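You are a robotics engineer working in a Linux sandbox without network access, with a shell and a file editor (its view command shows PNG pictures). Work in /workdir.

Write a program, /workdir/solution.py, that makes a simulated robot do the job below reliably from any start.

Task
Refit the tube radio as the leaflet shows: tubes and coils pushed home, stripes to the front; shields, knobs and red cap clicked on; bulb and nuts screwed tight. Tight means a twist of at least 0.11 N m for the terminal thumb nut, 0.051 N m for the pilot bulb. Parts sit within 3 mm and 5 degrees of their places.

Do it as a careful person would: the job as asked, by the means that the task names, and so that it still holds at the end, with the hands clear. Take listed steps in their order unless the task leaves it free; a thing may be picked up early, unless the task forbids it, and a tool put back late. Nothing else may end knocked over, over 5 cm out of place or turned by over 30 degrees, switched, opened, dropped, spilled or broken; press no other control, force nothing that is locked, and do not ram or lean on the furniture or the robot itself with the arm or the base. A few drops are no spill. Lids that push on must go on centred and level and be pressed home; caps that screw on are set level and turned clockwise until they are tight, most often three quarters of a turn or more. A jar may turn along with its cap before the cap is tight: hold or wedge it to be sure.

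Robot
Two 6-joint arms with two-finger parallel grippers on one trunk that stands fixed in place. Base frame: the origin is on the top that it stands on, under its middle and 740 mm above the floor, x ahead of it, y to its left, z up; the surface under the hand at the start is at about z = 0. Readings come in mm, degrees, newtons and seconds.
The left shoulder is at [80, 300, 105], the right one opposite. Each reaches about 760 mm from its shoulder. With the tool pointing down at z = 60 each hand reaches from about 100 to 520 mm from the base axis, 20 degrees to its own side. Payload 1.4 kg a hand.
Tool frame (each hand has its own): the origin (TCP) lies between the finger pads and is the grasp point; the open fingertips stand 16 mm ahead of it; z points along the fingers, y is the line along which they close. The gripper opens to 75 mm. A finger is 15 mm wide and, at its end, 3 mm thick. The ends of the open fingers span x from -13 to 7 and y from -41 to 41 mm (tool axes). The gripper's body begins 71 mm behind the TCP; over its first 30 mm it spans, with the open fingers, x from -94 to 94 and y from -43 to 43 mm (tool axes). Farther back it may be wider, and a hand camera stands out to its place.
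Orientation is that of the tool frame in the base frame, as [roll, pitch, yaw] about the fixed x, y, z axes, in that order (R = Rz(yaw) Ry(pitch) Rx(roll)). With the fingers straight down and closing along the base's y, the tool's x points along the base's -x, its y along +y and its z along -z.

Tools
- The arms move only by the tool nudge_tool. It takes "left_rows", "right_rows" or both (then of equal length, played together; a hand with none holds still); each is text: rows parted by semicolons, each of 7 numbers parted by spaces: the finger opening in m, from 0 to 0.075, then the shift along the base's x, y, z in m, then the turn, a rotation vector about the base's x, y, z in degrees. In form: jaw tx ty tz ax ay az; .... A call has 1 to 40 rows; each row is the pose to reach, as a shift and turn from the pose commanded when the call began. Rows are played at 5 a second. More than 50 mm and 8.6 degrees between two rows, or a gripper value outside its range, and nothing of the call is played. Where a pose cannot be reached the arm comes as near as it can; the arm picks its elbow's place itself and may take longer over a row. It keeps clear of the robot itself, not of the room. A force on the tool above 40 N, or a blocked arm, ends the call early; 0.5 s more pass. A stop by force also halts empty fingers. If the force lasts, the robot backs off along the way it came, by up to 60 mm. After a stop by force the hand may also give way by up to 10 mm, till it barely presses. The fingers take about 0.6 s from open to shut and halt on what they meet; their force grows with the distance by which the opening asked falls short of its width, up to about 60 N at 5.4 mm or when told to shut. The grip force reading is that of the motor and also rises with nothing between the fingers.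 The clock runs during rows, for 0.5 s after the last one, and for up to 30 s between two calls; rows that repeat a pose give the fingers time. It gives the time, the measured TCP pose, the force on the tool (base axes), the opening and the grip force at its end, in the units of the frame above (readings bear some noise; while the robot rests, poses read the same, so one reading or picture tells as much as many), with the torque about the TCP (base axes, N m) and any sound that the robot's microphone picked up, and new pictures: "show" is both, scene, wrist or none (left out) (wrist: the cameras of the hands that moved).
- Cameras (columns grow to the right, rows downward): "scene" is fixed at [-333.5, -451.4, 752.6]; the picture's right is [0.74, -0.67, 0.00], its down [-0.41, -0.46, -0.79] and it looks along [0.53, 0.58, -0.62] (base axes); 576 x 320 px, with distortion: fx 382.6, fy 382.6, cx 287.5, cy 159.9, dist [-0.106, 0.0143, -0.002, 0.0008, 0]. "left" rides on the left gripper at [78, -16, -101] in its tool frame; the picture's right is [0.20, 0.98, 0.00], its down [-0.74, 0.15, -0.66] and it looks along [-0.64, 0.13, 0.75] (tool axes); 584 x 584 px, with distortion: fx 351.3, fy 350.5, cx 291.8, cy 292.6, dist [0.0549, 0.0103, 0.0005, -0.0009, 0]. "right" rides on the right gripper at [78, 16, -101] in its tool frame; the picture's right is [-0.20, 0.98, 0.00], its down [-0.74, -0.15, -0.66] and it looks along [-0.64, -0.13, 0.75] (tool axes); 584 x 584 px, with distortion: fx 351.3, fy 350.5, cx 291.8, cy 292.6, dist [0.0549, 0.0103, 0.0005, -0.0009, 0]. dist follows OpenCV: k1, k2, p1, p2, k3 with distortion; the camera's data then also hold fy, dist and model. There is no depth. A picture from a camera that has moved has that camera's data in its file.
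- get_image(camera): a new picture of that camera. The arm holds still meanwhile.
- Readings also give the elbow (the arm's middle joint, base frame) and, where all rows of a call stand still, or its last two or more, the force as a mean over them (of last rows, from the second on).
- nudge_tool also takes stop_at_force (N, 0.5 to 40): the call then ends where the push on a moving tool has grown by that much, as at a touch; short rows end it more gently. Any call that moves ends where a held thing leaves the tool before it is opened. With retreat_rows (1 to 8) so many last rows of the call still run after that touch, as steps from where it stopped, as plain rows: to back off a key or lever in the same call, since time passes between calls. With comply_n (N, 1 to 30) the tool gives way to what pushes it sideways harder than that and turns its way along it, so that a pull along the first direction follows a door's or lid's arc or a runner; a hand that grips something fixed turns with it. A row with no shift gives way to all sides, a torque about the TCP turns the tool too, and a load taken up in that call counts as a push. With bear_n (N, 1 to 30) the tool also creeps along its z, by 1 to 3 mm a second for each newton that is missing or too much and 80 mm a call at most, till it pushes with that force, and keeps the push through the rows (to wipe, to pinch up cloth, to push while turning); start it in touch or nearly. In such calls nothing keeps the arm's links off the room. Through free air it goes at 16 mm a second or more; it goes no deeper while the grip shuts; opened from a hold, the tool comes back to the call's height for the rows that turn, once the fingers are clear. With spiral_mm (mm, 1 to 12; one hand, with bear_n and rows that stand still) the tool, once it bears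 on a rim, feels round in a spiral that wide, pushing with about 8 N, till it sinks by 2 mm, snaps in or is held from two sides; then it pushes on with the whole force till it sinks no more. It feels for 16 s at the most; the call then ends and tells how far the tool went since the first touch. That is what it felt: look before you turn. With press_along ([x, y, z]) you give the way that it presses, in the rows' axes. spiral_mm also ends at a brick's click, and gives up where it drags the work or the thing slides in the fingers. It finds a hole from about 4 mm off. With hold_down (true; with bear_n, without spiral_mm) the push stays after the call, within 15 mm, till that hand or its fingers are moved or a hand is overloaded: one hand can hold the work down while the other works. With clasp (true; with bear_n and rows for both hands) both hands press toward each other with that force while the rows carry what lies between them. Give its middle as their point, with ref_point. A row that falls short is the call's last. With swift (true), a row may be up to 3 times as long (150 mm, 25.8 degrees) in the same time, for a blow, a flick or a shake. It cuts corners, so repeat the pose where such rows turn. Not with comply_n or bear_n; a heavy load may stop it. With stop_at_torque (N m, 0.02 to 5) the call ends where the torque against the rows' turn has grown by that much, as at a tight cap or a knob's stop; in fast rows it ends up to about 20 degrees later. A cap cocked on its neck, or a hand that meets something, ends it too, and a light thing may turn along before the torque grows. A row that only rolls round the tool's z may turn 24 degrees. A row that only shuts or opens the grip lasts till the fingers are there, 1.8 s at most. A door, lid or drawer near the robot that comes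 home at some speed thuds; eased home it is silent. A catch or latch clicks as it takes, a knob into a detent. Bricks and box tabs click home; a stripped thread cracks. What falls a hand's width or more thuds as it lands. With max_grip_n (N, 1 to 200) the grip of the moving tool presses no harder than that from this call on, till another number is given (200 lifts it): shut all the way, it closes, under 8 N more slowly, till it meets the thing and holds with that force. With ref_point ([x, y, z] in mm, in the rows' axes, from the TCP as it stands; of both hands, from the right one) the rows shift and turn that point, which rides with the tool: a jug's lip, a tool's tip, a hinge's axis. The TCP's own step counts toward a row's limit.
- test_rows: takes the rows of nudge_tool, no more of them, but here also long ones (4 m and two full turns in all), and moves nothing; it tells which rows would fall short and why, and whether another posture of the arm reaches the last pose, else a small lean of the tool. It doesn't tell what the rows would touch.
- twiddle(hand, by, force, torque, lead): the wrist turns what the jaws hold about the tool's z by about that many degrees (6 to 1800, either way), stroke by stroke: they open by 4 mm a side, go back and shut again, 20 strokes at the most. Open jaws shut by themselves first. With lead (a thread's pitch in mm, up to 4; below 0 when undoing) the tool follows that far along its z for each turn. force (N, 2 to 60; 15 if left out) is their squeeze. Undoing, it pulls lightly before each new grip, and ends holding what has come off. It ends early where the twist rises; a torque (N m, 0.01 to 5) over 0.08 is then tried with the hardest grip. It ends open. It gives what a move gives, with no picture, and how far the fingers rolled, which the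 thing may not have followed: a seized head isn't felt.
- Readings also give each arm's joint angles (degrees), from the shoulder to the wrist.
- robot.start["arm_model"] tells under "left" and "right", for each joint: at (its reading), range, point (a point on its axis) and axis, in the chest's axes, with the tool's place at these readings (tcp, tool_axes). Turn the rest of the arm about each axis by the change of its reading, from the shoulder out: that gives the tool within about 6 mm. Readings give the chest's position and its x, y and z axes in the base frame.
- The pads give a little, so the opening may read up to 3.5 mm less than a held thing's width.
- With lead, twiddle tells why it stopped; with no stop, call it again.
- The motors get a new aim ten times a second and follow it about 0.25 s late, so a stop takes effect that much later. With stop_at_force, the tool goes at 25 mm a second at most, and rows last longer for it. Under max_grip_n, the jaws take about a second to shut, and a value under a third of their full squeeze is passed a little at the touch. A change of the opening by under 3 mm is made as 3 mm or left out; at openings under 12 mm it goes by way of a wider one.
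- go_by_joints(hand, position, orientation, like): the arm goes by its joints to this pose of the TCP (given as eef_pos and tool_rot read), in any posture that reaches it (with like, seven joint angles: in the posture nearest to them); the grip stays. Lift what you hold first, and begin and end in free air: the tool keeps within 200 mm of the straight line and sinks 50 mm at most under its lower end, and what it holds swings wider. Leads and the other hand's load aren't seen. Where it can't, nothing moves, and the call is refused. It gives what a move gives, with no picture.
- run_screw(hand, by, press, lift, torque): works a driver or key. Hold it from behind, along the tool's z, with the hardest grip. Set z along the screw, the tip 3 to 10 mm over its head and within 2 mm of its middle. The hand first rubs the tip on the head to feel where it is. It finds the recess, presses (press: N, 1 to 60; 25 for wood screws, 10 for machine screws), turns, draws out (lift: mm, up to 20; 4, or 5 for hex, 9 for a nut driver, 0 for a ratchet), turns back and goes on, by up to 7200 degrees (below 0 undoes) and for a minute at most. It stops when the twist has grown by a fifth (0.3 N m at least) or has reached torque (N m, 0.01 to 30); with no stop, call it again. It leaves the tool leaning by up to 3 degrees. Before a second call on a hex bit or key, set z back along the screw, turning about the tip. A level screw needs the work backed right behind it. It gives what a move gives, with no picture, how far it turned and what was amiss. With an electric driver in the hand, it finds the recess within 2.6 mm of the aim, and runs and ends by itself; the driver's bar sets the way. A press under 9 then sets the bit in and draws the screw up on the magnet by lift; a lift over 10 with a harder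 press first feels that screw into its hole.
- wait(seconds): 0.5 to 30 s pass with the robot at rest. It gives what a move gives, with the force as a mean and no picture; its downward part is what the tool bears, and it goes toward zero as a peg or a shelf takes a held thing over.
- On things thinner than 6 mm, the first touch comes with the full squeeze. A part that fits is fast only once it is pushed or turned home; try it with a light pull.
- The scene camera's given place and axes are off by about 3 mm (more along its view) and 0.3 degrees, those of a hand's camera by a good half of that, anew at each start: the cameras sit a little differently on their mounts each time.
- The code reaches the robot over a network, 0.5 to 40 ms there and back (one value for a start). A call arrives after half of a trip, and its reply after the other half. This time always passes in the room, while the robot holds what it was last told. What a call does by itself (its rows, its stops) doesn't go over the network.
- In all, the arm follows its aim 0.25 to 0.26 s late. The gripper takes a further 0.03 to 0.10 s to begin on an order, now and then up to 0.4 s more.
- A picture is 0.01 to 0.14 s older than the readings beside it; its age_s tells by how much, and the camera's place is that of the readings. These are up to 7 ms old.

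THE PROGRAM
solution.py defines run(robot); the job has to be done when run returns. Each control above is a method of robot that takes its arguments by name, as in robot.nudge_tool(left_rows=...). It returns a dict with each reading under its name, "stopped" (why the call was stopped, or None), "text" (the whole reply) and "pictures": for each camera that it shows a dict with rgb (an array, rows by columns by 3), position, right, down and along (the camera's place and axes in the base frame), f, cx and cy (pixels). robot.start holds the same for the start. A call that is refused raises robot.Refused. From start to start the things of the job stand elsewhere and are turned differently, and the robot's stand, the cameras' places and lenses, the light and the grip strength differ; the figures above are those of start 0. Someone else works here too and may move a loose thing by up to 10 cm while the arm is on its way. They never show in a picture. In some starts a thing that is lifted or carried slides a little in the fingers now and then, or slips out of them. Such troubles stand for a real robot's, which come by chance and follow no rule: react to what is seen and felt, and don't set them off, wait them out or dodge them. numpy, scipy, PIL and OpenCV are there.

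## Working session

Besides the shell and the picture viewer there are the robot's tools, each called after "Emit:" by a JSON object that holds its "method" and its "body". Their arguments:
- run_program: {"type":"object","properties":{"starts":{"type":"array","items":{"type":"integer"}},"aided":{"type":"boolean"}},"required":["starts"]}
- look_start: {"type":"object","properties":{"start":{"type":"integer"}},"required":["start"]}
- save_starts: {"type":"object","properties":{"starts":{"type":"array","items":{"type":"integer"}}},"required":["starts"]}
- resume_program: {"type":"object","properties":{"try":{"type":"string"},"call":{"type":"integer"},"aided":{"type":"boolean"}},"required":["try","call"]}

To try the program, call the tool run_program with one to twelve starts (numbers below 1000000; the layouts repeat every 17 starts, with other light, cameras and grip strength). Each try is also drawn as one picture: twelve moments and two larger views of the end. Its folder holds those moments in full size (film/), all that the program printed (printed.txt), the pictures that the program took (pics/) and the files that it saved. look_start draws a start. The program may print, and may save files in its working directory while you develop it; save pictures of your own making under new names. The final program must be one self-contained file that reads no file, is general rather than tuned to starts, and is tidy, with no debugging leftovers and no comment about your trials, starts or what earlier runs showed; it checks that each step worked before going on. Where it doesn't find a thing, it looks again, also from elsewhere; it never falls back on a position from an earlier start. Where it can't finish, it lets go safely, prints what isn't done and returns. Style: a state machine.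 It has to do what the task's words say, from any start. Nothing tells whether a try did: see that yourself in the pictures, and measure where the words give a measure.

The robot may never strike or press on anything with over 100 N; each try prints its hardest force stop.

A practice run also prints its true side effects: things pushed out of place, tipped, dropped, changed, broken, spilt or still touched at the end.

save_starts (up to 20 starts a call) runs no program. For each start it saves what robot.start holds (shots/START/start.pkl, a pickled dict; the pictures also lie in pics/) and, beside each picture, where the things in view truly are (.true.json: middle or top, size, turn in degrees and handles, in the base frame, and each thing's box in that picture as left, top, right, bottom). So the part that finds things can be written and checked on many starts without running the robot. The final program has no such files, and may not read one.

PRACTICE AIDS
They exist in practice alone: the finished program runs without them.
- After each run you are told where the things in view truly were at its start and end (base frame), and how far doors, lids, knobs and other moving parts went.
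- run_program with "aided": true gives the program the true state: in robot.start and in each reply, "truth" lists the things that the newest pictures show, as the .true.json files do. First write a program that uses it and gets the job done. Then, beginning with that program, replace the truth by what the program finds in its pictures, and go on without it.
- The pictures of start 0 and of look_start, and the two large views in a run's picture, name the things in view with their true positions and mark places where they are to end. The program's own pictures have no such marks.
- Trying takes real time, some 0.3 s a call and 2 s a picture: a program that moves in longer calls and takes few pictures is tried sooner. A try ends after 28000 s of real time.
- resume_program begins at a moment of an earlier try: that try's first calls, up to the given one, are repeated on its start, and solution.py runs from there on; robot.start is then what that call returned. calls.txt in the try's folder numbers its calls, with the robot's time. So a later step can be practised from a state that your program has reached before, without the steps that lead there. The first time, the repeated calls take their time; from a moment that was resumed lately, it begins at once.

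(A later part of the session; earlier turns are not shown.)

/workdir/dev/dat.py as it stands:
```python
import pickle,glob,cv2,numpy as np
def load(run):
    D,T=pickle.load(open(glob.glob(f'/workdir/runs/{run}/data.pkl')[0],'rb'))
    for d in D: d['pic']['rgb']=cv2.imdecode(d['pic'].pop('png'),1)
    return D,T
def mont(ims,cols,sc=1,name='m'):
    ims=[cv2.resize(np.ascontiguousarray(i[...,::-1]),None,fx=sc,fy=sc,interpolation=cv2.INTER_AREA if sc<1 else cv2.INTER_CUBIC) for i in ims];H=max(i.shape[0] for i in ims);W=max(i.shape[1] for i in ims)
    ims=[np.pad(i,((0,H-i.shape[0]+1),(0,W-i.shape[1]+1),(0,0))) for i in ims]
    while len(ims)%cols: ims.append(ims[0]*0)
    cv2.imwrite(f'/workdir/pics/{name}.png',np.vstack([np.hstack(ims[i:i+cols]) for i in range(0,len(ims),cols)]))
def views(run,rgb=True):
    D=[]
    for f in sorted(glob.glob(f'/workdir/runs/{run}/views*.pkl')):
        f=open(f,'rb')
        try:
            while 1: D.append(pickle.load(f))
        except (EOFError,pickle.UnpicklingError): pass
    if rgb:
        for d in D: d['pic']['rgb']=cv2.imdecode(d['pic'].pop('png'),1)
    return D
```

Emit:
{"method": "run_program", "body": {"starts": [55,70,60,61,62,63,64,65,66,67], "aided": true}}

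```text
start 55: the program ran to its end; ended at 2387 s after 2621 calls; force stops 0; side effects: none; picture: runs/026_start55/film.png
truly, at the start (base frame, mm): terminal thumb nut middle [31.0, 127.0, 7.0], turned 20.0 degrees; terminal thumb nut middle [476.0, 214.0, 7.0], turned -30.0 degrees; red bulb cap middle [421.0, -600.0, 14.0], turned -2.0 degrees; small knob middle [296.0, -460.0, 10.0], turned 44.0 degrees; large knob middle [476.0, -171.0, 10.0], turned 106.0 degrees; small knob middle [479.0, -533.0, 10.0], turned -151.0 degrees; red coil middle [378.0, -370.0, 41.0], turned -90.0 degrees; yellow coil middle [377.0, -430.0, 41.0], turned -90.0 degrees; blue coil middle [378.0, -310.0, 41.0], turned -90.0 degrees; slim tube middle [319.0, 341.0, 50.0], turned -120.0 degrees; slim tube middle [284.0, 281.0, 50.0], turned -120.0 degrees; tube shield middle [481.0, -282.0, 20.0], turned 96.0 degrees; tube shield middle [189.0, -363.0, 20.0], turned 41.0 degrees; power tube middle [397.0, 336.0, 62.0], turned -120.0 degrees; power tube middle [326.0, 215.0, 62.0], turned -120.0 degrees; rectifier tube middle [362.0, 276.0, 63.0], turned -120.0 degrees
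truly, at the end (base frame, mm): 
PICK: stopped in row 3 (left hand): the held thing left the tool; the commanded pose is now the measured one.
The thumb nut is not where it was.
INSERT: stopped in row 13 (left hand): the held thing left the tool; the commanded pose is now the measured one.
The thumb nut is not where it was.
The pilot bulb is not where it was.
INSERT: the rectifier tube sits awkwardly in the fingers.
The radio is refitted.

start 70: the program ran to its end; ended at 2636 s after 3063 calls; force stops 1, the hardest at 40 N; side effects: none; picture: runs/026_start70/film.png
truly, at the start (base frame, mm): terminal thumb nut middle [477.0, 236.0, 7.0], turned 56.0 degrees; terminal thumb nut middle [389.0, 397.0, 7.0], turned 157.0 degrees; pilot bulb middle [238.0, -128.0, 8.0], turned 66.0 degrees; small knob middle [486.0, -13.0, 10.0], turned -76.0 degrees; large knob middle [165.0, 292.0, 10.0], turned 95.0 degrees; small knob middle [450.0, -372.0, 10.0], turned -17.0 degrees; red coil middle [415.0, -150.0, 41.0], turned -90.0 degrees; yellow coil middle [492.0, -253.0, 17.0], turned -90.0 degrees; blue coil middle [415.0, -90.0, 41.0], turned -90.0 degrees; slim tube middle [242.0, 449.0, 50.0], turned -79.0 degrees; tube shield middle [303.0, -204.0, 20.0], turned -55.0 degrees; tube shield middle [331.0, -97.0, 20.0], turned 133.0 degrees; power tube middle [317.0, 428.0, 62.0], turned -79.0 degrees; rectifier tube middle [304.0, 496.0, 63.0], turned -79.0 degrees; coil holder middle [415.0, -175.0, 10.0], turned -90.0 degrees; radio chassis middle [325.0, 160.0, 53.0], turned -90.0 degrees
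truly, at the end (base frame, mm): terminal thumb nut middle [257.0, 262.0, 63.0], turned 151.0 degrees; terminal thumb nut middle [257.0, 312.0, 63.0], turned 157.0 degrees; red bulb cap middle [257.0, 12.0, 70.0], turned -119.0 degrees; small knob middle [257.0, 72.0, 63.0], turned -126.0 degrees; large knob middle [257.0, 136.0, 63.0], turned 65.0 degrees; small knob middle [257.0, 202.0, 63.0], turned 54.0 degrees; red coil middle [323.0, 300.0, 71.0], turned -91.0 degrees; yellow coil middle [323.0, 160.0, 71.0], turned -90.0 degrees; blue coil middle [323.0, 20.0, 71.0], turned -90.0 degrees; slim tube middle [324.0, 90.0, 80.0], turned -90.0 degrees; slim tube middle [242.0, 449.0, 50.0], turned -79.0 degrees; tube shield middle [303.0, -204.0, 20.0], turned -55.0 degrees; tube shield middle [331.0, -97.0, 20.0], turned 133.0 degrees; power tube middle [290.0, 565.0, 62.0], turned -79.0 degrees; power tube middle [317.0, 428.0, 62.0], turned -79.0 degrees; rectifier tube middle [304.0, 496.0, 63.0], turned -79.0 degrees
PICK: the thumb nut does not show under the hand.
The thumb nut is not where it was.
PICK: the fingers do not get round the large knob.
FASTEN: stopped in row 4 (left hand): the force on the tool passed its limit at 40 N (the readings are from after the stop); the commanded pose is now the measured one.
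Not done: slim tube, slim tube, tube shield, tube shield, rectifier tube, power tube, power tube.

start 60: the program ran to its end; ended at 2167 s after 2489 calls; force stops 0; side effects: none; picture: runs/026_start60/film.png
truly, at the start (base frame, mm): terminal thumb nut middle [478.0, 251.0, 7.0], turned -2.0 degrees; terminal thumb nut middle [97.0, 452.0, 7.0], turned 172.0 degrees; red bulb cap middle [112.0, -82.0, 14.0], turned -133.0 degrees; large knob middle [267.0, -135.0, 10.0], turned 57.0 degrees; small knob middle [228.0, -52.0, 10.0], turned 35.0 degrees; yellow coil middle [405.0, -115.0, 41.0], turned -89.0 degrees; slim tube middle [241.0, 634.0, 50.0], turned -81.0 degrees; slim tube middle [252.0, 565.0, 50.0], turned -81.0 degrees; tube shield middle [143.0, 35.0, 20.0], turned -28.0 degrees; tube shield middle [379.0, -269.0, 20.0], turned 30.0 degrees; power tube middle [305.0, 679.0, 62.0], turned -81.0 degrees; power tube middle [327.0, 541.0, 62.0], turned -81.0 degrees; rectifier tube middle [316.0, 610.0, 63.0], turned -81.0 degrees; radio chassis middle [325.0, 260.0, 53.0], turned -90.0 degrees; leaflet middle [610.0, 336.0, 133.0], turned -88.0 degrees; speaker middle [630.0, -300.0, 80.0], turned -102.0 degrees
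truly, at the end (base frame, mm): terminal thumb nut middle [257.0, 412.0, 63.0], turned -133.0 degrees; terminal thumb nut middle [257.0, 362.0, 63.0], turned 168.0 degrees; red bulb cap middle [257.0, 112.0, 70.0], turned -92.0 degrees; small knob middle [257.0, 172.0, 63.0], turned 141.0 degrees; large knob middle [257.0, 236.0, 63.0], turned -173.0 degrees; small knob middle [257.0, 302.0, 63.0], turned 34.0 degrees; red coil middle [323.0, 400.0, 71.0], turned -90.0 degrees; yellow coil middle [323.0, 260.0, 71.0], turned -91.0 degrees; blue coil middle [323.0, 120.0, 71.0], turned -90.0 degrees; tube shield middle [323.0, 330.0, 91.0], turned -169.0 degrees; tube shield middle [323.0, 190.0, 91.0], turned -80.0 degrees; power tube middle [392.0, 390.0, 92.0], turned -90.0 degrees; power tube middle [391.0, 315.0, 92.0], turned -90.0 degrees; rectifier tube middle [392.0, 235.0, 93.0], turned -90.0 degrees; radio chassis middle [325.0, 260.0, 53.0], turned -90.0 degrees; tube holder middle [281.0, 605.0, 10.0], turned -81.0 degrees
Looking from elsewhere, as there is no free way for the arm.
Looking from elsewhere, as there is no free way for the arm.
The tube shield is not where it was.
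The radio is refitted.

start 61: the program ran to its end; ended at 2528 s after 2636 calls; force stops 0; side effects: none; picture: runs/026_start61/film.png
truly, at the start (base frame, mm): terminal thumb nut middle [474.0, 351.0, 7.0], turned 115.0 degrees; terminal thumb nut middle [128.0, 181.0, 7.0], turned -151.0 degrees; pilot bulb middle [266.0, -410.0, 8.0], turned -108.0 degrees; red bulb cap middle [283.0, -293.0, 14.0], turned -145.0 degrees; small knob middle [208.0, -279.0, 10.0], turned 2.0 degrees; large knob middle [126.0, -219.0, 10.0], turned -19.0 degrees; red coil middle [406.0, -187.0, 41.0], turned -89.0 degrees; yellow coil middle [408.0, -247.0, 41.0], turned -89.0 degrees; slim tube middle [275.0, 494.0, 50.0], turned -56.0 degrees; slim tube middle [315.0, 436.0, 50.0], turned -56.0 degrees; tube shield middle [135.0, -26.0, 20.0], turned -125.0 degrees; power tube middle [392.0, 446.0, 62.0], turned -56.0 degrees; rectifier tube middle [353.0, 504.0, 63.0], turned -56.0 degrees; coil holder middle [407.0, -212.0, 10.0], turned -89.0 degrees; radio chassis middle [325.0, 110.0, 53.0], turned -90.0 degrees; tube holder middle [324.0, 485.0, 10.0], turned -56.0 degrees
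truly, at the end (base frame, mm): terminal thumb nut middle [257.0, 262.0, 63.0], turned 58.0 degrees; terminal thumb nut middle [257.0, 212.0, 63.0], turned -129.0 degrees; large knob middle [257.0, 86.0, 63.0], turned 140.0 degrees; small knob middle [257.0, 152.0, 63.0], turned 99.0 degrees; red coil middle [323.0, 250.0, 71.0], turned -91.0 degrees; yellow coil middle [323.0, 110.0, 71.0], turned -90.0 degrees; tube shield middle [323.0, 40.0, 91.0], turned -60.0 degrees; tube shield middle [323.0, 180.0, 91.0], turned -11.0 degrees; power tube middle [392.0, 240.0, 92.0], turned -90.0 degrees; power tube middle [391.0, 165.0, 92.0], turned -90.0 degrees; rectifier tube middle [392.0, 85.0, 94.0], turned -90.0 degrees; tube holder middle [324.0, 485.0, 10.0], turned -56.0 degrees; coil holder middle [407.0, -212.0, 10.0], turned -89.0 degrees
INSERT: the red cap does not go into its place.
The tube shield is not where it was.
PICK: the tube shield does not show under the hand.
The radio is refitted.

start 62: the program ran to its end; ended at 2310 s after 2553 calls; force stops 0; side effects: none; picture: runs/026_start62/film.png
truly, at the start (base frame, mm): terminal thumb nut middle [133.0, -47.0, 7.0], turned 123.0 degrees; terminal thumb nut middle [89.0, -154.0, 7.0], turned -24.0 degrees; pilot bulb middle [299.0, -654.0, 8.0], turned -120.0 degrees; red bulb cap middle [140.0, -606.0, 14.0], turned -83.0 degrees; small knob middle [148.0, -391.0, 10.0], turned 113.0 degrees; large knob middle [415.0, -769.0, 10.0], turned -86.0 degrees; small knob middle [160.0, -764.0, 10.0], turned 129.0 degrees; red coil middle [379.0, -532.0, 41.0], turned -86.0 degrees; yellow coil middle [383.0, -592.0, 41.0], turned -86.0 degrees; blue coil middle [375.0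, -472.0, 41.0], turned -86.0 degrees; slim tube middle [344.0, 72.0, 50.0], turned -115.0 degrees; tube shield middle [484.0, -675.0, 20.0], turned -110.0 degrees; tube shield middle [157.0, -512.0, 20.0], turned -103.0 degrees; power tube middle [452.0, 137.0, 62.0], turned -115.0 degrees; power tube middle [393.0, 10.0, 62.0], turned -115.0 degrees; rectifier tube middle [422.0, 74.0, 63.0], turned -115.0 degrees
truly, at the end (base frame, mm): terminal thumb nut middle [257.0, -138.0, 63.0], turned 154.0 degrees; terminal thumb nut middle [257.0, -88.0, 63.0], turned -95.0 degrees; red bulb cap middle [257.0, -388.0, 70.0], turned -129.0 degrees; small knob middle [257.0, -198.0, 63.0], turned -167.0 degrees; large knob middle [257.0, -264.0, 63.0], turned 53.0 degrees; small knob middle [257.0, -328.0, 63.0], turned -101.0 degrees; red coil middle [323.0, -100.0, 71.0], turned -91.0 degrees; yellow coil middle [323.0, -240.0, 71.0], turned -91.0 degrees; blue coil middle [323.0, -380.0, 71.0], turned -91.0 degrees; tube shield middle [323.0, -170.0, 91.0], turned 179.0 degrees; tube shield middle [323.0, -310.0, 91.0], turned 18.0 degrees; power tube middle [392.0, -186.0, 92.0], turned -90.0 degrees; power tube middle [392.0, -110.0, 92.0], turned -90.0 degrees; rectifier tube middle [391.0, -265.0, 93.0], turned -90.0 degrees; coil holder middle [381.0, -557.0, 10.0], turned -86.0 degrees; radio chassis middle [325.0, -240.0, 53.0], turned -90.0 degrees
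Looking from elsewhere, as there is no free way for the arm.
The tube shield is not where it was.
The radio is refitted.

start 63: the program ran to its end; ended at 2322 s after 2471 calls; force stops 0; side effects: none; picture: runs/026_start63/film.png
truly, at the start (base frame, mm): terminal thumb nut middle [488.0, 247.0, 7.0], turned -123.0 degrees; terminal thumb nut middle [558.0, 480.0, 7.0], turned 75.0 degrees; pilot bulb middle [365.0, -319.0, 8.0], turned -27.0 degrees; small knob middle [324.0, -171.0, 10.0], turned 23.0 degrees; red coil middle [411.0, -132.0, 41.0], turned -88.0 degrees; yellow coil middle [412.0, -192.0, 41.0], turned -88.0 degrees; blue coil middle [409.0, -72.0, 41.0], turned -88.0 degrees; slim tube middle [189.0, 587.0, 50.0], turned -61.0 degrees; slim tube middle [223.0, 526.0, 50.0], turned -61.0 degrees; tube shield middle [504.0, -165.0, 20.0], turned 2.0 degrees; tube shield middle [532.0, -56.0, 20.0], turned -43.0 degrees; power tube middle [232.0, 652.0, 62.0], turned -61.0 degrees; power tube middle [301.0, 530.0, 62.0], turned -61.0 degrees; rectifier tube middle [267.0, 591.0, 63.0], turned -61.0 degrees; radio chassis middle [325.0, 210.0, 53.0], turned -90.0 degrees; coil holder middle [411.0, -157.0, 10.0], turned -88.0 degrees
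truly, at the end (base frame, mm): terminal thumb nut middle [257.0, 362.0, 63.0], turned 178.0 degrees; terminal thumb nut middle [257.0, 312.0, 63.0], turned -13.0 degrees; red bulb cap middle [257.0, 62.0, 70.0], turned 171.0 degrees; small knob middle [257.0, 122.0, 63.0], turned 171.0 degrees; large knob middle [257.0, 186.0, 63.0], turned 83.0 degrees; small knob middle [257.0, 252.0, 63.0], turned -8.0 degrees; red coil middle [323.0, 350.0, 71.0], turned -91.0 degrees; yellow coil middle [323.0, 210.0, 71.0], turned -89.0 degrees; blue coil middle [323.0, 70.0, 71.0], turned -89.0 degrees; tube shield middle [323.0, 140.0, 91.0], turned -97.0 degrees; tube shield middle [323.0, 280.0, 91.0], turned -139.0 degrees; power tube middle [392.0, 340.0, 92.0], turned -90.0 degrees; power tube middle [391.0, 265.0, 92.0], turned -90.0 degrees; rectifier tube middle [392.0, 185.0, 93.0], turned -90.0 degrees; tube holder middle [236.0, 574.0, 10.0], turned -61.0 degrees; radio chassis middle [325.0, 210.0, 53.0], turned -90.0 degrees
Looking from elsewhere, as there is no free way for the arm.
The tube shield is not where it was.
The tube shield is not where it was.
The radio is refitted.

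start 64: the program ran to its end; ended at 2173 s after 2445 calls; force stops 0; side effects: none; picture: runs/026_start64/film.png
truly, at the start (base frame, mm): terminal thumb nut middle [137.0, 182.0, 7.0], turned 81.0 degrees; terminal thumb nut middle [435.0, 192.0, 7.0], turned 45.0 degrees; red bulb cap middle [317.0, -318.0, 14.0], turned -21.0 degrees; small knob middle [474.0, -537.0, 10.0], turned -86.0 degrees; large knob middle [510.0, -406.0, 10.0], turned -66.0 degrees; small knob middle [503.0, -338.0, 10.0], turned -10.0 degrees; red coil middle [414.0, -350.0, 41.0], turned -90.0 degrees; yellow coil middle [415.0, -410.0, 41.0], turned -90.0 degrees; blue coil middle [415.0, -290.0, 41.0], turned -90.0 degrees; slim tube middle [238.0, 303.0, 50.0], turned -94.0 degrees; slim tube middle [233.0, 233.0, 50.0], turned -94.0 degrees; tube shield middle [116.0, -123.0, 20.0], turned 104.0 degrees; tube shield middle [223.0, -294.0, 20.0], turned -30.0 degrees; power tube middle [311.0, 332.0, 62.0], turned -94.0 degrees; power tube middle [300.0, 193.0, 62.0], turned -94.0 degrees; rectifier tube middle [305.0, 262.0, 63.0], turned -94.0 degrees
truly, at the end (base frame, mm): red bulb cap middle [257.0, -188.0, 70.0], turned 162.0 degrees; small knob middle [257.0, -128.0, 63.0], turned 24.0 degrees; large knob middle [257.0, -64.0, 63.0], turned -66.0 degrees; small knob middle [257.0, 2.0, 63.0], turned -11.0 degrees; red coil middle [323.0, 100.0, 71.0], turned -91.0 degrees; yellow coil middle [323.0, -40.0, 71.0], turned -90.0 degrees; blue coil middle [323.0, -180.0, 71.0], turned -91.0 degrees; slim tube middle [323.0, 30.0, 80.0], turned -90.0 degrees; tube shield middle [323.0, 30.0, 91.0], turned -174.0 degrees; tube shield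 middle [323.0, -110.0, 91.0], turned 171.0 degrees; power tube middle [391.0, 90.0, 92.0], turned -90.0 degrees; power tube middle [392.0, 15.0, 92.0], turned -90.0 degrees; rectifier tube middle [391.0, -66.0, 93.0], turned -90.0 degrees; tube holder middle [270.0, 265.0, 10.0], turned -94.0 degrees; coil holder middle [415.0, -375.0, 10.0], turned -90.0 degrees
PICK: the thumb nut does not show under the hand.
The thumb nut is not where it was.
The radio is refitted.

start 65: the program ran to its end; ended at 1020 s after 1347 calls; force stops 0; side effects: none; picture: runs/026_start65/film.png
truly, at the start (base frame, mm): terminal thumb nut middle [102.0, 166.0, 7.0], turned 92.0 degrees; red bulb cap middle [232.0, -142.0, 14.0], turned 83.0 degrees; small knob middle [173.0, -165.0, 10.0], turned 8.0 degrees; large knob middle [471.0, -276.0, 10.0], turned 127.0 degrees; red coil middle [365.0, -200.0, 41.0], turned -90.0 degrees; yellow coil middle [365.0, -260.0, 41.0], turned -90.0 degrees; blue coil middle [358.0, -88.0, 17.0], turned 85.0 degrees; slim tube middle [259.0, 455.0, 50.0], turned -81.0 degrees; slim tube middle [270.0, 386.0, 50.0], turned -81.0 degrees; tube shield middle [255.0, -309.0, 20.0], turned -168.0 degrees; tube shield middle [383.0, -390.0, 20.0], turned -95.0 degrees; power tube middle [323.0, 501.0, 62.0], turned -81.0 degrees; power tube middle [345.0, 363.0, 62.0], turned -81.0 degrees; rectifier tube middle [334.0, 432.0, 63.0], turned -81.0 degrees; coil holder middle [365.0, -225.0, 10.0], turned -90.0 degrees; tube holder middle [299.0, 426.0, 10.0], turned -81.0 degrees
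truly, at the end (base frame, mm): terminal thumb nut middle [207.0, 212.0, 63.0], turned 171.0 degrees; terminal thumb nut middle [207.0, 262.0, 63.0], turned 67.0 degrees; pilot bulb middle [124.0, -202.0, 8.0], turned -69.0 degrees; red bulb cap middle [232.0, -142.0, 14.0], turned 83.0 degrees; small knob middle [173.0, -165.0, 10.0], turned 8.0 degrees; large knob middle [471.0, -276.0, 10.0], turned 127.0 degrees; small knob middle [277.0, -201.0, 10.0], turned -76.0 degrees; red coil middle [365.0, -200.0, 41.0], turned -90.0 degrees; yellow coil middle [365.0, -260.0, 41.0], turned -90.0 degrees; blue coil middle [358.0, -88.0, 17.0], turned 85.0 degrees; slim tube middle [259.0, 455.0, 50.0], turned -81.0 degrees; slim tube middle [270.0, 386.0, 50.0], turned -81.0 degrees; tube shield middle [255.0, -309.0, 20.0], turned -168.0 degrees; tube shield middle [383.0, -390.0, 20.0], turned -95.0 degrees; power tube middle [323.0, 501.0, 62.0], turned -81.0 degrees; power tube middle [345.0, 363.0, 62.0], turned -81.0 degrees
PLAN: no hand gets at the pilot bulb.
PLAN: no hand gets at the pilot bulb.
PLAN: no hand gets at the pilot bulb.
PLAN: no hand gets at the pilot bulb.
PLAN: no hand gets at the pilot bulb.
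PLAN: no hand gets at the pilot bulb.
PLAN: no hand gets at the pilot bulb.
PLAN: no hand gets at the pilot bulb.
PLAN: no hand gets at the pilot bulb.
PLAN: no hand gets at the pilot bulb.
PLAN: no hand gets at the pilot bulb.
Not done: pilot bulb, red cap, large knob, small knob, small knob, blue coil, yellow coil, red coil, slim tube, slim tube, tube shield, tube shield, rectifier tube, power tube, power tube.

start 66: the program ran to its end; ended at 2150 s after 2425 calls; force stops 0; side effects: none; picture: runs/026_start66/film.png
truly, at the start (base frame, mm): terminal thumb nut middle [529.0, 705.0, 7.0], turned -143.0 degrees; terminal thumb nut middle [244.0, 552.0, 7.0], turned 165.0 degrees; pilot bulb middle [196.0, 47.0, 8.0], turned -169.0 degrees; red bulb cap middle [623.0, -126.0, 14.0], turned -18.0 degrees; small knob middle [276.0, -55.0, 10.0], turned -170.0 degrees; large knob middle [268.0, -130.0, 10.0], turned -152.0 degrees; small knob middle [129.0, 45.0, 10.0], turned -42.0 degrees; red coil middle [415.0, -100.0, 41.0], turned -90.0 degrees; yellow coil middle [409.0, -297.0, 17.0], turned 83.0 degrees; blue coil middle [415.0, -40.0, 41.0], turned -90.0 degrees; slim tube middle [379.0, 567.0, 50.0], turned -87.0 degrees; slim tube middle [383.0, 497.0, 50.0], turned -87.0 degrees; tube shield middle [115.0, -71.0, 20.0], turned 129.0 degrees; tube shield middle [271.0, -244.0, 20.0], turned 67.0 degrees; power tube middle [448.0, 605.0, 62.0], turned -87.0 degrees; power tube middle [454.0, 465.0, 62.0], turned -87.0 degrees
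truly, at the end (base frame, mm): red bulb cap middle [257.0, 62.0, 70.0], turned -52.0 degrees; small knob middle [257.0, 122.0, 63.0], turned -170.0 degrees; large knob middle [257.0, 186.0, 63.0], turned -93.0 degrees; small knob middle [257.0, 252.0, 63.0], turned 57.0 degrees; red coil middle [323.0, 350.0, 71.0], turned -91.0 degrees; yellow coil middle [323.0, 210.0, 71.0], turned -89.0 degrees; blue coil middle [323.0, 70.0, 71.0], turned -91.0 degrees; tube shield middle [323.0, 280.0, 91.0], turned -109.0 degrees; tube shield middle [323.0, 140.0, 91.0], turned 160.0 degrees; power tube middle [392.0, 340.0, 92.0], turned -90.0 degrees; power tube middle [392.0, 265.0, 92.0], turned -90.0 degrees; rectifier tube middle [392.0, 185.0, 94.0], turned -90.0 degrees; tube holder middle [416.0, 534.0, 10.0], turned -87.0 degrees; coil holder middle [415.0, -125.0, 10.0], turned -90.0 degrees; speaker middle [630.0, -350.0, 80.0], turned -102.0 degrees; radio chassis middle [325.0, 210.0, 53.0], turned -90.0 degrees
Looking from elsewhere, as there is no free way for the arm.
The tube shield is not where it was.
The radio is refitted.

start 67: the program ran to its end; ended at 2259 s after 2596 calls; force stops 0; side effects: none; picture: runs/026_start67/film.png
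truly, at the start (base frame, mm): terminal thumb nut middle [491.0, 299.0, 7.0], turned -99.0 degrees; pilot bulb middle [514.0, -173.0, 8.0], turned 23.0 degrees; red bulb cap middle [481.0, 213.0, 14.0], turned 18.0 degrees; small knob middle [175.0, 74.0, 10.0], turned 83.0 degrees; large knob middle [189.0, -211.0, 10.0], turned 136.0 degrees; small knob middle [562.0, 31.0, 10.0], turned -45.0 degrees; red coil middle [381.0, -62.0, 41.0], turned -82.0 degrees; yellow coil middle [389.0, -121.0, 41.0], turned -82.0 degrees; blue coil middle [373.0, -2.0, 41.0], turned -82.0 degrees; slim tube middle [282.0, 640.0, 50.0], turned -83.0 degrees; tube shield middle [69.0, 120.0, 20.0], turned 158.0 degrees; tube shield middle [229.0, 15.0, 20.0], turned 172.0 degrees; power tube middle [348.0, 683.0, 62.0], turned -83.0 degrees; power tube middle [364.0, 544.0, 62.0], turned -83.0 degrees; radio chassis middle [325.0, 260.0, 53.0], turned -90.0 degrees; leaflet middle [619.0, 280.0, 133.0], turned -90.0 degrees
truly, at the end (base frame, mm): terminal thumb nut middle [257.0, 362.0, 63.0], turned -20.0 degrees; terminal thumb nut middle [257.0, 412.0, 63.0], turned 102.0 degrees; red bulb cap middle [257.0, 112.0, 70.0], turned 122.0 degrees; small knob middle [257.0, 172.0, 63.0], turned -138.0 degrees; large knob middle [257.0, 236.0, 63.0], turned 167.0 degrees; small knob middle [257.0, 302.0, 63.0], turned 25.0 degrees; red coil middle [323.0, 400.0, 71.0], turned -91.0 degrees; yellow coil middle [323.0, 260.0, 71.0], turned -91.0 degrees; blue coil middle [323.0, 120.0, 71.0], turned -90.0 degrees; slim tube middle [323.0, 190.0, 80.0], turned -90.0 degrees; tube shield middle [215.0, -113.0, 41.0], turned -89.0 degrees; tube shield middle [323.0, 330.0,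 91.0], turned 162.0 degrees; power tube middle [348.0, 683.0, 62.0], turned -83.0 degrees; power tube middle [364.0, 544.0, 62.0], turned -83.0 degrees; rectifier tube middle [356.0, 613.0, 63.0], turned -83.0 degrees; tube holder middle [321.0, 609.0, 10.0], turned -83.0 degrees
PICK: the thumb nut does not show under the hand.
The thumb nut is not where it was.
The tube shield is not where it was.
The tube shield is not where it was.
The tube shield is not where it was.
The tube shield is not where it was.
The tube shield is not where it was.
The tube shield is not where it was.
The tube shield is not where it was.
The tube shield is not where it was.
The tube shield is not where it was.
The tube shield is not where it was.
The tube shield is not where it was.
The tube shield is not where it was.
The tube shield is not where it was.
The tube shield is not where it was.
The tube shield is not where it was.
The tube shield is not where it was.
The tube shield is not where it was.
The tube shield is not where it was.
The tube shield is not where it was.
The tube shield is not where it was.
The tube shield is not where it was.
The tube shield is not where it was.
The tube shield is not where it was.
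The tube shield is not where it was.
The tube shield is not where it was.
Not done: tube shield, rectifier tube, power tube, power tube.
```

```bash
cd /workdir/runs; ls -d 02[6-9]*; for s in 55 60 61 62 63 64 65 66 67 70; do echo -n "$s: "; grep -E "FINISH" 026_start$s/log.txt | tail -1; done; grep -nE "MOVE|TROUBLE|DONE" 026_start70/log.txt | cut -c1-190 | tail -42
```

```text
026_start55
026_start60
026_start61
026_start62
026_start63
026_start64
026_start65
026_start66
026_start67
026_start70
55:  FINISH  2383.4 real 2805 cpu 89
60:  FINISH  2164.4 real 2508 cpu 83
61:  FINISH  2524.5 real 3020 cpu 94
62:  FINISH  2306.4 real 2737 cpu 82
63:  FINISH  2319.8 real 2622 cpu 145
64:  FINISH  2169.2 real 2478 cpu 84
65:  FINISH  1017.8 real 1142 cpu 48
66:  FINISH  2147.0 real 2388 cpu 89
67:  FINISH  2255.7 real 2426 cpu 113
70:  FINISH  2632.5 real 3002 cpu 84
204:MOVE red cap 1022 cost 0.4 right pitch 12 [242. -12. 70.7] -> [242. -12. 51.2] True wider 0 cpu 0.1
218:DONE 4 red cap 1046 True T[0. 0. 0.5] y-119/-90 t0/0
226:MOVE large knob 1060 cost 33.0 left pitch -24 [149.8 268.1 10.1] -> [242. 112. 53.] True wider 0 cpu 0.5
235:TROUBLE pick large knob Trouble('the fingers do not get round the large knob')
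244:MOVE large knob 1092 cost 37.1 left pitch 6 [150. 268.1 10.1] -> [242. 112. 53.] True wider 0 cpu 0.5
266:DONE 5 large knob 1136 True T[0. 0. -0.] y65/-90 t0/0
274:MOVE small knob 1148 cost 3.4 right pitch 30 [434.6 -396.7 10.1] -> [242. 178. 53.] True wider 0 cpu 0.1
297:DONE 6 small knob 1204 True T[0. 0. -0.] y54/-90 t0/0
305:MOVE small knob 1217 cost 1.4 left pitch 24 [471.2 -37.1 10.1] -> [242. 48. 53.] True wider 0 cpu 0.2
328:DONE 7 small knob 1262 True T[0. 0. -0.] y-126/-90 t0/0
337:MOVE blue coil 1274 cost 0.9 right pitch 18 [400.4 -113.7 41.] -> [308. -4. 50.] True wider 0 cpu 0.1
361:DONE 8 blue coil 1326 True T[0. 0. 0.] y-90/-90 t0/0
370:MOVE red coil 1337 cost 3.4 left pitch 36 [400.6 -173.7 41.] -> [308. 276. 50.] True wider 0 cpu 0.1
397:DONE 9 red coil 1392 True T[0. 0. 0.] y-91/-90 t0/0
408:MOVE yellow coil 1411 cost 8.3 right pitch -60 [482.5 -277.7 16.6] -> [140. -100. 14.] False wider 0 cpu 1.3
412:MOVE yellow coil 1416 cost 10.7 right pitch -60 [478.4 -278.6 16.3] -> [140. -100. 14.] False wider 0 cpu 1.3
428:MOVE yellow coil 1456 cost 0.2 left pitch 12 [138.1 -100.6 35.] -> [308. 136. 50.] True wider 0 cpu 0.1
451:DONE 10 yellow coil 1510 True T[0. 0. 0.] y-90/-90 t0/0
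460:MOVE slim tube 1520 cost 0.6 left pitch 12 [214. 492.8 50.] -> [308. 66. 50.] True wider 0 cpu 0.1
480:TROUBLE fasten slim tube Trouble('stopped in row 4 (left hand): the force on the tool passed its limit at 40 N (the readings are from after the stop); the commanded pose is now the measu
485:MOVE slim tube 1569 cost 0.3 left pitch 12 [308. 66. 80.7] -> [308. 66. 50.7] True wider 0 cpu 0.1
508:MOVE slim tube 1617 cost 0.3 left pitch 12 [308. 66. 81.] -> [308. 66. 51.] True wider 0 cpu 0.1
531:MOVE slim tube 1666 cost 0.3 left pitch 12 [308. 66. 81.2] -> [308. 66. 51.2] True wider 0 cpu 0.1
554:MOVE slim tube 1712 cost 0.3 left pitch 12 [308. 66. 81.9] -> [308. 66. 51.9] True wider 0 cpu 0.1
577:MOVE slim tube 1759 cost 0.3 left pitch 12 [308. 66. 81.9] -> [308. 66. 51.9] True wider 0 cpu 0.1
600:MOVE slim tube 1806 cost 0.3 left pitch 12 [308. 66. 81.7] -> [308. 66. 51.7] True wider 0 cpu 0.1
623:MOVE slim tube 1853 cost 0.3 left pitch 12 [308. 66. 81.8] -> [308. 66. 51.8] True wider 0 cpu 0.1
646:MOVE slim tube 1906 cost 0.3 left pitch 12 [308. 66. 82.1] -> [308. 66. 52.1] True wider 0 cpu 0.1
669:MOVE slim tube 1952 cost 0.3 left pitch 12 [308. 66. 82.] -> [308. 66. 52.] True wider 0 cpu 0.1
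692:MOVE slim tube 1999 cost 0.3 left pitch 12 [308. 66. 82.] -> [308. 66. 52.] True wider 0 cpu 0.1
715:MOVE slim tube 2049 cost 0.3 left pitch 12 [308. 66. 81.8] -> [308. 66. 51.8] True wider 0 cpu 0.1
738:MOVE slim tube 2100 cost 0.3 left pitch 12 [308. 66. 81.8] -> [308. 66. 51.8] True wider 0 cpu 0.1
761:MOVE slim tube 2147 cost 0.3 left pitch 12 [308. 66. 82.1] -> [308. 66. 52.1] True wider 0 cpu 0.1
784:MOVE slim tube 2194 cost 0.3 left pitch 12 [308. 66. 82.] -> [308. 66. 52.] True wider 0 cpu 0.1
807:MOVE slim tube 2243 cost 0.3 left pitch 12 [308. 66. 81.2] -> [308. 66. 51.2] True wider 0 cpu 0.1
830:MOVE slim tube 2291 cost 0.3 left pitch 12 [308. 66. 82.] -> [308. 66. 52.] True wider 0 cpu 0.1
853:MOVE slim tube 2338 cost 0.3 left pitch 12 [308. 66. 81.6] -> [308. 66. 51.6] True wider 0 cpu 0.1
876:MOVE slim tube 2389 cost 0.3 left pitch 12 [308. 66. 81.5] -> [308. 66. 51.5] True wider 0 cpu 0.1
899:MOVE slim tube 2440 cost 0.3 left pitch 12 [308. 66. 81.6] -> [308. 66. 51.6] True wider 0 cpu 0.1
922:MOVE slim tube 2489 cost 0.3 left pitch 12 [308. 66. 81.5] -> [308. 66. 51.5] True wider 0 cpu 0.1
945:MOVE slim tube 2537 cost 0.3 left pitch 12 [308. 66. 81.5] -> [308. 66. 51.5] True wider 0 cpu 0.1
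968:MOVE slim tube 2584 cost 0.3 left pitch 12 [308. 66. 81.5] -> [308. 66. 51.5] True wider 0 cpu 0.1
```

```bash
cd /workdir/runs; sed -n 458,532p 026_start70/log.txt | cut -c1-200; echo; grep -nE "^  heard|STOP" 026_start70/log.txt | cut -c1-160 | tail -8
```

```text
  stripe 192 True T[-1. 0.2 -0.] y-79/-82 t0/0
 PLAN s31 1519.7 real 1629 cpu 62
MOVE slim tube 1520 cost 0.6 left pitch 12 [214. 492.8 50.] -> [308. 66. 50.] True wider 0 cpu 0.1
 PICK  1519.7 real 1629 cpu 62
  refit 193 [0.7 0.5 -0.1 0. 0. 3.5] 0.65 True T[-1.7 -0.3 0.1] y-79/-78 t0/0
  refit 194 [0. 0.3 -0.1 0. 0. -0.5] 0.56 True T[-1.7 -0.6 0.1] y-79/-79 t0/0
  close [0.1 0. 0.7 0.1 0.1 0.6] 26.1 trim [-0. -0.2 -1.9]
  meas 195 [0.2 -0.3 -0.4 0.3 1. 0.] 0.72/93 T[-1.7 0.3 0.5] y-79/-79 t1/1 
 INSERT  1538.6 real 1642 cpu 63
  meas 196 [0. 0.2 0.1 -0.4 -0.1 0.] 0.70/89 T[-1.6 -0.1 0.2] y-90/-90 t1/0 
  plate [0.8 0.7 -0.1 0.1 0. 0.1]
  meas 197 [-0.3 0. 0.2 0.2 -0.7 -0.1] 0.61/78 T[-1.8 -0.3 0.5] y-90/-90 t1/0 
  plate [0.8 0.6 0.1 0. 0.1 0.]
  line [-0.2 0.4 0.3] trim [0.4 0.1 -0.2] 1555
   push 5 [1. 0.2 10.2 0.1 -0.1] [-2.2 1.2 2.7] 
   push 8 [0.9 1. 5.6 0.5 0.1] [-3. 1.1 3.7] 
 FASTEN  1559.1 real 1665 cpu 64
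   push 8 [0.8 0.3 4.7 0.5 0.] [-1.1 1.4 6.8] 
   push 12 [0.3 0.7 3.6 0.5 -0.] [0. -1.5 10.6] 
   push 16 [0.8 1.7 2.1 0.8 -0.2] [-1.3 -1.4 15.3] 
  STOP left stopped in row 4 (left hand): the force on the tool passed its limit at 40 N (the readings are from after the stop); the commanded pose is now the measured one [-37.3 11. 6.3 -30.8 -1.7 10
  heard snap
TROUBLE fasten slim tube Trouble('stopped in row 4 (left hand): the force on the tool passed its limit at 40 N (the readings are from after the stop); the commanded pose is now the measured one')
 RECOVER  1564.2 real 1672 cpu 64
 CHECK  1568.0 real 1675 cpu 64
  gauge 198 0.7 T[0. 0. 0.] y-90/-90 t0/0
 PLAN s32 1568.7 real 1676 cpu 64
MOVE slim tube 1569 cost 0.3 left pitch 12 [308. 66. 80.7] -> [308. 66. 50.7] True wider 0 cpu 0.1
 PICK  1568.7 real 1677 cpu 64
  refit 199 [0.7 -0.1 -0.1 0. 0. 0.] 0.35 True T[-0.7 0.1 -0.5] y-90/-90 t0/0
  refit 200 [0.4 0.1 -0.1 0. 0. 0.] 0.31 True T[-1.1 -0. -0.5] y-90/-90 t0/0
  close [-0.6 0. 0.5 0. -0.2 0.2] 26.0 trim [-1.2 -1.6 0.1]
 FASTEN  1579.1 real 1683 cpu 64
   push 8 [-0. 0.5 -0.5 0.6 -0.1] [-2.7 0.8 6.1] 
   push 12 [-0. 0.9 -1. 0.7 -0.1] [-0.4 1.6 11.1] 
   push 16 [-0.1 1.3 -1.4 0.8 -0.1] [-0.3 -0.5 14.6] 
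   push 20 [0.1 1.8 -2.1 0.9 -0.2] [0.1 -1.5 19.7] 
   push 24 [-0.7 3.7 -3.8 1.4 -0.1] [-0.9 -1.3 22.7] 
   push 28 [-1.3 4.3 -6.8 1.8 0.3] [-0.8 -0.9 26.1] 
   push 32 [-1.4 4.7 -8.1 1.8 0.2] [-0.6 -1.2 29.3] 
   push 36 [-1.3 4.6 -9.1 1.8 0.1] [-0.5 -2.1 34.9] 
   push 3 [0.5 -0. -0.4 0.2 -1.] [0.2 -0.7 8.] 
   push 1 [0.6 -0.2 -0. 0.4 -0.6] [-1.2 -0.6 1.2] 
 CHECK  1600.1 real 1710 cpu 64
  gauge 201 1.0 T[0. 0. 0.] y-90/-90 t1/0
   look [309.1 66. 80.] (202, 'right', '[-97.7 -142.8 120.3]')
  gauge 202 0.6 T[0. 0. 0.] y-90/-90 t1/0
   look [309.1 66. 80.] (203, 'left', '[-101.9 101.3 153.4]')
  gauge 203 2.2 T[0. 0. 0.] y-90/-90 t1/0
 PLAN s33 1616.7 real 1720 cpu 65
MOVE slim tube 1617 cost 0.3 left pitch 12 [308. 66. 81.] -> [308. 66. 51.] True wider 0 cpu 0.1
 PICK  1616.7 real 1720 cpu 65
  refit 204 [1.4 0.3 -0.1 0. 0. 0.] 0.34 True T[-1.4 -0.3 -0.9] y-90/-90 t1/0
  refit 205 [0.2 -1. -0.1 0. 0. 0.] 0.32 True T[-1.6 0.7 -0.9] y-90/-90 t1/0
  close [0.1 0. -0.2 0. 0. 0.1] 26.1 trim [-0.4 -0.7 0.1]
 FASTEN  1627.7 real 1727 cpu 65
   push 8 [0.1 2.3 -0.6 0.8 -0.1] [0.4 -0.5 7.7] 
   push 12 [0.2 2.6 -0.9 0.8 -0.2] [-0.7 -0.3 10.8] 
   push 16 [0.7 3.5 -1.6 1.1 -0.3] [0.3 -0.7 15.4] 
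   push 20 [0.7 3.8 -2.1 1.1 -0.5] [0.1 -0.6 20.3] 
   push 24 [-0.8 4.8 -3.9 1.5 -0.3] [0.1 -1.5 22.7] 
   push 28 [-1. 5.2 -7.1 1.9 0.1] [-0.1 -1. 25.9] 
   push 32 [-1.2 5.5 -8.5 1.9 -0.] [-2.4 -0.3 30.] 
   push 36 [-1.2 5.6 -8.9 2.1 -0.3] [-1.5 -1.7 35.4] 
   push 3 [0.8 0.9 -0.3 0.4 -1.1] [-0.4 -0.4 8.] 
   push 1 [0.7 0.4 0.3 0.5 -0.7] [-1.8 2.1 0.6] 
 CHECK  1649.1 real 1756 cpu 65
  gauge 206 1.2 T[0. 0. 0.] y-90/-90 t1/0
   look [309.6 65.3 80.] (207, 'right', '[-98.8 -142.2 120.2]')
  gauge 207 0.8 T[0. 0. 0.] y-90/-90 t1/0
   look [309.6 65.3 80.] (208, 'left', '[-102.3 100.1 152.6]')
  gauge 208 1.9 T[0. 0. 0.] y-90/-90 t1/0
 PLAN s34 1665.6 real 1766 cpu 65
MOVE slim tube 1666 cost 0.3 left pitch 12 [308. 66. 81.2] -> [308. 66. 51.2] True wider 0 cpu 0.1
 PICK  1665.6 real 1767 cpu 65

260:  heard snap
291:  heard snap
322:  heard snap
355:  heard snap
391:  heard snap
445:  heard snap
478:  STOP left stopped in row 4 (left hand): the force on the tool passed its limit at 40 N (the readings are from after the stop); the commanded pose is now t
479:  heard snap
```

```bash
cd /workdir/dev; cat tight.py s1.py; grep -nE "bulb|stand|objection" ../runs/026_start65/log.txt | cut -c1-230 | head -24; grep -n "PLAN s" ../runs/026_start65/log.txt | tail -12 | head -3
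```

```text
exec(open('/workdir/dev/s1.py').read())
import dat
def top(b,p,R=170,s=1.2):
    c=p.middle;X,Y=np.mgrid[c[0]+R:c[0]-R:-1/s,c[1]+R:c[1]-R:-1/s];im=np.zeros(X.shape+(3,),np.uint8)+np.uint8([60,110,70]);P=np.dstack([X,Y,0*X])
    for z in (200,150,100,70,45,15,2)[::-1]:
        m=gaps_at(P+z*UP,b.blocks(None,p),1.)<0
        if z>20: m=m&~ndimage.binary_erosion(m)
        im[m]=(min(255,110+z),110+z//2,90)
    for z in (10,20,35): im[p.block().distance(P+z*UP)<0]=(255,0,0)
    t=placed(p.frame,p.kind.height*UP);cv2.circle(im,(int((c[1]+R-t[1])*s),int((c[0]+R-t[0])*s)),3,(255,255,255),-1)
    cv2.putText(im,p.kind.name+str(c.round()),(3,12),0,.42,(255,255,255));return im
if __name__=='__main__':
  ims=[]
  for r in sys.argv[1:]:
    j=job(r);b=j.bench;p=j.part;ims.append(top(b,p));k=p.kind
    for sl in (0,1.5,3):
        for a in b.arms:
            c=access_costs(a,p.frame@holds(k),k.extent(p.frame)[1],k.opening-2*sl,b.blocks(a,p),sl)
            if np.isfinite(c).any(): print(r,k.name,sl,a.hand,np.isfinite(c).sum(),np.sort(c.ravel())[[0,5,20]])
  dat.mont(ims,4,name='tight')
import sys,os,pickle,time,glob
sys.path.insert(0,'/workdir/dev');import fake
os.makedirs('/tmp/f',exist_ok=True);os.chdir('/tmp/f')
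for f in ('sol','hook','kk','hook3'): exec(compile(open(f'/workdir/dev/{f}.py').read(),f,'exec'))
def pr(*a): print(*a)
class R(fake.Fake):
    def test_rows(s,**k): return {'text':''}
def job(run,n=None):
    run=run.replace('_','_start');n=n or len(glob.glob(f'/workdir/runs/{run}/st/*'))
    return load_job(f'/workdir/runs/{run}/st/{n}.pkl',R(0))
26:stand [0.5 0.3] clutter [('[596. -496.]', '[80. 76.]'), ('[610. 706.]', '[74.7 54.9]')] leaflet [76. 213. 150.] holders ['[69.4 106.2]', '[116. 36.]']
119:   objection inf 0 1 21 35 4.4
120:   objection inf 0 1 2 60 0.5
121:   objection inf 0 1 1 60 -2.7
122:   objection inf 0 1 2 59 -3.
123:   objection inf 0 1 2 58 -6.5
124:   objection inf 0 1 3 59 -2.3
125:   objection inf 0 1 20 35 -8.6
126:   objection inf 0 1 1 58 -8.9
127:   objection inf 0 1 3 60 2.6
128:   objection inf 0 1 19 35 -3.7
129:   objection inf 0 1 22 35 5.5
130:   objection inf 0 1 3 61 5.2
131:   objection inf 0 1 1 59 -8.7
132:   objection inf 0 1 0 58 -10.
133:   objection inf 0 1 3 58 -3.2
134:   objection inf 0 1 1 57 -10.5
135:   objection inf 0 1 0 57 -12.
136:   objection inf 0 1 1 56 -11.2
137:   objection inf 0 1 0 56 -12.4
138:   objection inf 0 1 22 34 8.6
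139:   objection inf 0 1 2 57 -7.5
140:   objection inf 0 1 0 60 -10.2
141:   objection inf 0 1 4 60 3.4
81: PLAN s4 526.9 real 603 cpu 27
118: PLAN s6 787.0 real 913 cpu 30
165: PLAN s8 801.5 real 929 cpu 32
```

```bash
cd /workdir/runs; n=$(grep -n "DONE 12" 026_start67/log.txt | cut -d: -f1); sed -n "$n,\$p" 026_start67/log.txt | grep -vE "push|line|plate|meas" | cut -c1-170 | head -110
```

```text
DONE 12 slim tube 1733 True T[0. 0. 0.] y-90/-90 t0/0
 CHOOSE s32 1732.7 real 1829 cpu 64
 INSPECT  1732.7 real 1829 cpu 64
   look [53.7 115.3 19.7] (205, 'left', '[-69. 38.8 149.2]')
   look [53.7 115.3 19.7] (206, 'left', '[2.1 -44.9 203.6]')
   look [53.7 115.3 19.7] (207, 'right', '[124. -57.4 104.1]')
  stock +tubshi46 -tubshi49 missing []
  insp 207 0.49 (0.46, '[0.7 1.2 0.]', 'T[-0.4 -0.6 0.3] y158/-112 t90/90')
 PLAN s33 1749.3 real 1843 cpu 66
MOVE tube shield 1749 cost 8.3 right pitch -54 [54.4 116.6 19.7] -> [200. -120. 0.] False wider 0 cpu 1.7
 PICK  1749.3 real 1846 cpu 67
  refit 208 [1.5 -0.3 -0.2 0. 0. -0.] 0.64 False T[-1.9 -0.3 0.5] y158/-112 t90/90
  refit 209 [-0.6 -0.1 -0. 0. 0. 0.] 0.57 False T[-1.4 -0.2 0.5] y158/-112 t90/90
  close [-0.2 -0. 0.7 -0.2 -0.2 0.2] 39.1 trim [-1.4 -0.3 -0.7]
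 SET_DOWN  1773.9 real 1865 cpu 68
 INSPECT  1792.3 real 1889 cpu 68
   look [200. -120. 41.] (212, 'right', '[-11.4 -173.4 119.2]')
   look [200. -120. 41.] (213, 'right', '[2.4 -59.4 201.9]')
  stock -tubshi46![200. -120. 41.] missing ['tube shield']
  insp 213 0.46 None
   look [200. -120. 20.] (214, 'right', '[5.7 -99.8 260.1]')
   look [200. -120. 20.] (215, 'left', '[-23.8 97.1 266.]')
  stock +tubshi36![200. -117. 41.] missing []
 SEARCH  1813.5 real 1906 cpu 70
 CHOOSE s34 1813.5 real 1906 cpu 70
 INSPECT  1813.5 real 1906 cpu 70
   look [214.8 9.9 19.7] (216, 'left', '[-131.8 10.5 107.9]')
   look [214.8 9.9 19.7] (217, 'left', '[-45.5 8.8 166.2]')
   look [214.8 9.9 19.7] (218, 'right', '[111.8 -71.3 111.8]')
  stock +tubshi48 -tubshi48 missing []
  insp 218 0.48 (0.48, '[0.1 0.3 0.]', 'T[-0.9 0.8 0.3] y172/-96 t90/90')
 PLAN s35 1830.8 real 1920 cpu 72
MOVE tube shield 1838 cost 9.6 left pitch 75 [214.9 10.2 19.7] -> [308. 326. 50.] True wider 0 cpu 1.7
 PICK  1837.9 real 1926 cpu 74
  refit 219 [-0.7 -2.4 0. 0. 0. 1.1] 0.36 False T[-0.3 2.4 0.3] y172/-95 t90/90
  refit 220 [0.2 -0.7 0. -0. -0. 0.4] 0.28 False T[-0.6 2.9 0.3] y172/-95 t90/90
  close [-0.3 0. -0.6 0. 0.3 0.] 38.4 trim [-0.7 -0.4 -2.5]
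 INSERT  1855.8 real 1942 cpu 74
  touched [0.2 -0.1 -0.3]
  feel 2 1 [-0.3 0.3 1.]
 CHECK  1907.9 real 2038 cpu 76
  gauge 225 1.6 T[0. 0. 1.] y162/-90 t0/0
 PLAN s36 1908.7 real 2039 cpu 76
MOVE tube shield 1909 cost 0.3 left pitch 12 [308. 326. 92.6] -> [308. 326. 51.6] True wider 0 cpu 0.1
 PICK  1908.7 real 2039 cpu 76
  refit 226 [0.1 -0.2 -0. 0. 0. 0.] 0.30 False T[-0.1 0.2 -0.6] y162/-90 t0/0
  refit 227 [0.2 -0.8 0. 0. 0. 0.] 0.28 False T[-0.3 1. -0.6] y162/-90 t0/0
  close [-0.5 0. -0.3 -0. -0.1 -0.2] 38.9 trim [0. 0. 0.]
 FASTEN  1918.9 real 2048 cpu 76
  heard snap
 CHECK  1930.7 real 2069 cpu 76
  gauge 228 -0.3 T[0. 0. 0.] y162/-90 t0/0
DONE 13 tube shield 1932 True T[0. 0. 0.] y162/-90 t0/0
 CHOOSE s37 1931.5 real 2071 cpu 76
 INSPECT  1931.5 real 2071 cpu 76
   look [200. -116.7 41.] (229, 'left', '[-169.7 7.6 126.9]')
   look [200. -116.7 41.] (230, 'right', '[-64.9 -8.9 198.1]')
  stock -tubshi36![200. -117. 41.] missing ['tube shield']
  insp 230 0.36 None
   look [200. -116.7 20.] (231, 'right', '[-21.2 -40.1 274.1]')
   look [200. -116.7 20.] (232, 'right', '[-32.9 36.1 272.6]')
  stock +tubshi38![199. -117. 41.] missing []
 SEARCH  1950.9 real 2088 cpu 77
 CHOOSE s38 1950.9 real 2088 cpu 77
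 INSPECT  1950.9 real 2088 cpu 77
   look [199.1 -116.6 41.] (233, 'right', '[-174.9 -3.6 114.1]')
   look [199.1 -116.6 41.] (234, 'right', '[-67.4 -7.9 196.]')
  stock -tubshi38![199. -117. 41.] missing ['tube shield']
  insp 234 0.38 None
   look [199.1 -116.6 20.] (235, 'right', '[-20.7 -40.1 273.8]')
   look [199.1 -116.6 20.] (236, 'right', '[-32.8 35.8 273.2]')
  stock +tubshi39![199. -117. 41.] missing []
 SEARCH  1964.0 real 2100 cpu 79
 CHOOSE s39 1964.0 real 2100 cpu 79
 INSPECT  1964.0 real 2100 cpu 79
   look [199.1 -116.8 41.] (237, 'right', '[-175.6 -3.5 112.5]')
   look [199.1 -116.8 41.] (238, 'right', '[-67.7 -7.1 196.7]')
  stock -tubshi39![199. -117. 41.] missing ['tube shield']
  insp 238 0.39 None
   look [199.1 -116.8 20.] (239, 'right', '[-21.2 -40.7 273.6]')
   look [199.1 -116.8 20.] (240, 'right', '[-35.2 36.6 273.7]')
  stock +tubshi37![199. -117. 41.] missing []
 SEARCH  1977.1 real 2113 cpu 80
 CHOOSE s40 1977.1 real 2113 cpu 80
 INSPECT  1977.1 real 2113 cpu 80
   look [199.1 -116.7 41.] (241, 'right', '[-175. -5.3 113.2]')
   look [199.1 -116.7 41.] (242, 'right', '[-68.5 -8.7 197.6]')
  stock -tubshi37![199. -117. 41.] missing ['tube shield']
  insp 242 0.37 None
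   look [199.1 -116.7 20.] (243, 'right', '[-22. -39.3 274.5]')
   look [199.1 -116.7 20.] (244, 'right', '[-32.7 35. 274.9]')
  stock +tubshi39![199. -117. 41.] missing []
 SEARCH  1990.3 real 2126 cpu 82
 CHOOSE s41 1990.3 real 2126 cpu 82
 INSPECT  1990.3 real 2126 cpu 82
   look [199.1 -116.7 41.] (245, 'right', '[-173.6 -3.2 112.3]')
   look [199.1 -116.7 41.] (246, 'right', '[-68.2 -9.8 197.6]')
  stock -tubshi39![199. -117. 41.] missing ['tube shield']
  insp 246 0.39 None
   look [199.1 -116.7 20.] (247, 'right', '[-21.3 -40.7 274.6]')
   look [199.1 -116.7 20.] (248, 'right', '[-33.1 36.9 274.2]')
  stock +tubshi39![199. -117. 41.] missing []
 SEARCH  2003.6 real 2141 cpu 83
 CHOOSE s42 2003.6 real 2141 cpu 83
 INSPECT  2003.6 real 2141 cpu 83
   look [199. -116.7 41.] (249, 'right', '[-174.4 -4.9 112.9]')
   look [199. -116.7 41.] (250, 'right', '[-67.1 -9.1 196.7]')
  stock -tubshi39![199. -117. 41.] missing ['tube shield']
  insp 250 0.39 None
   look [199. -116.7 20.] (251, 'right', '[-21.3 -41.7 275.]')
```

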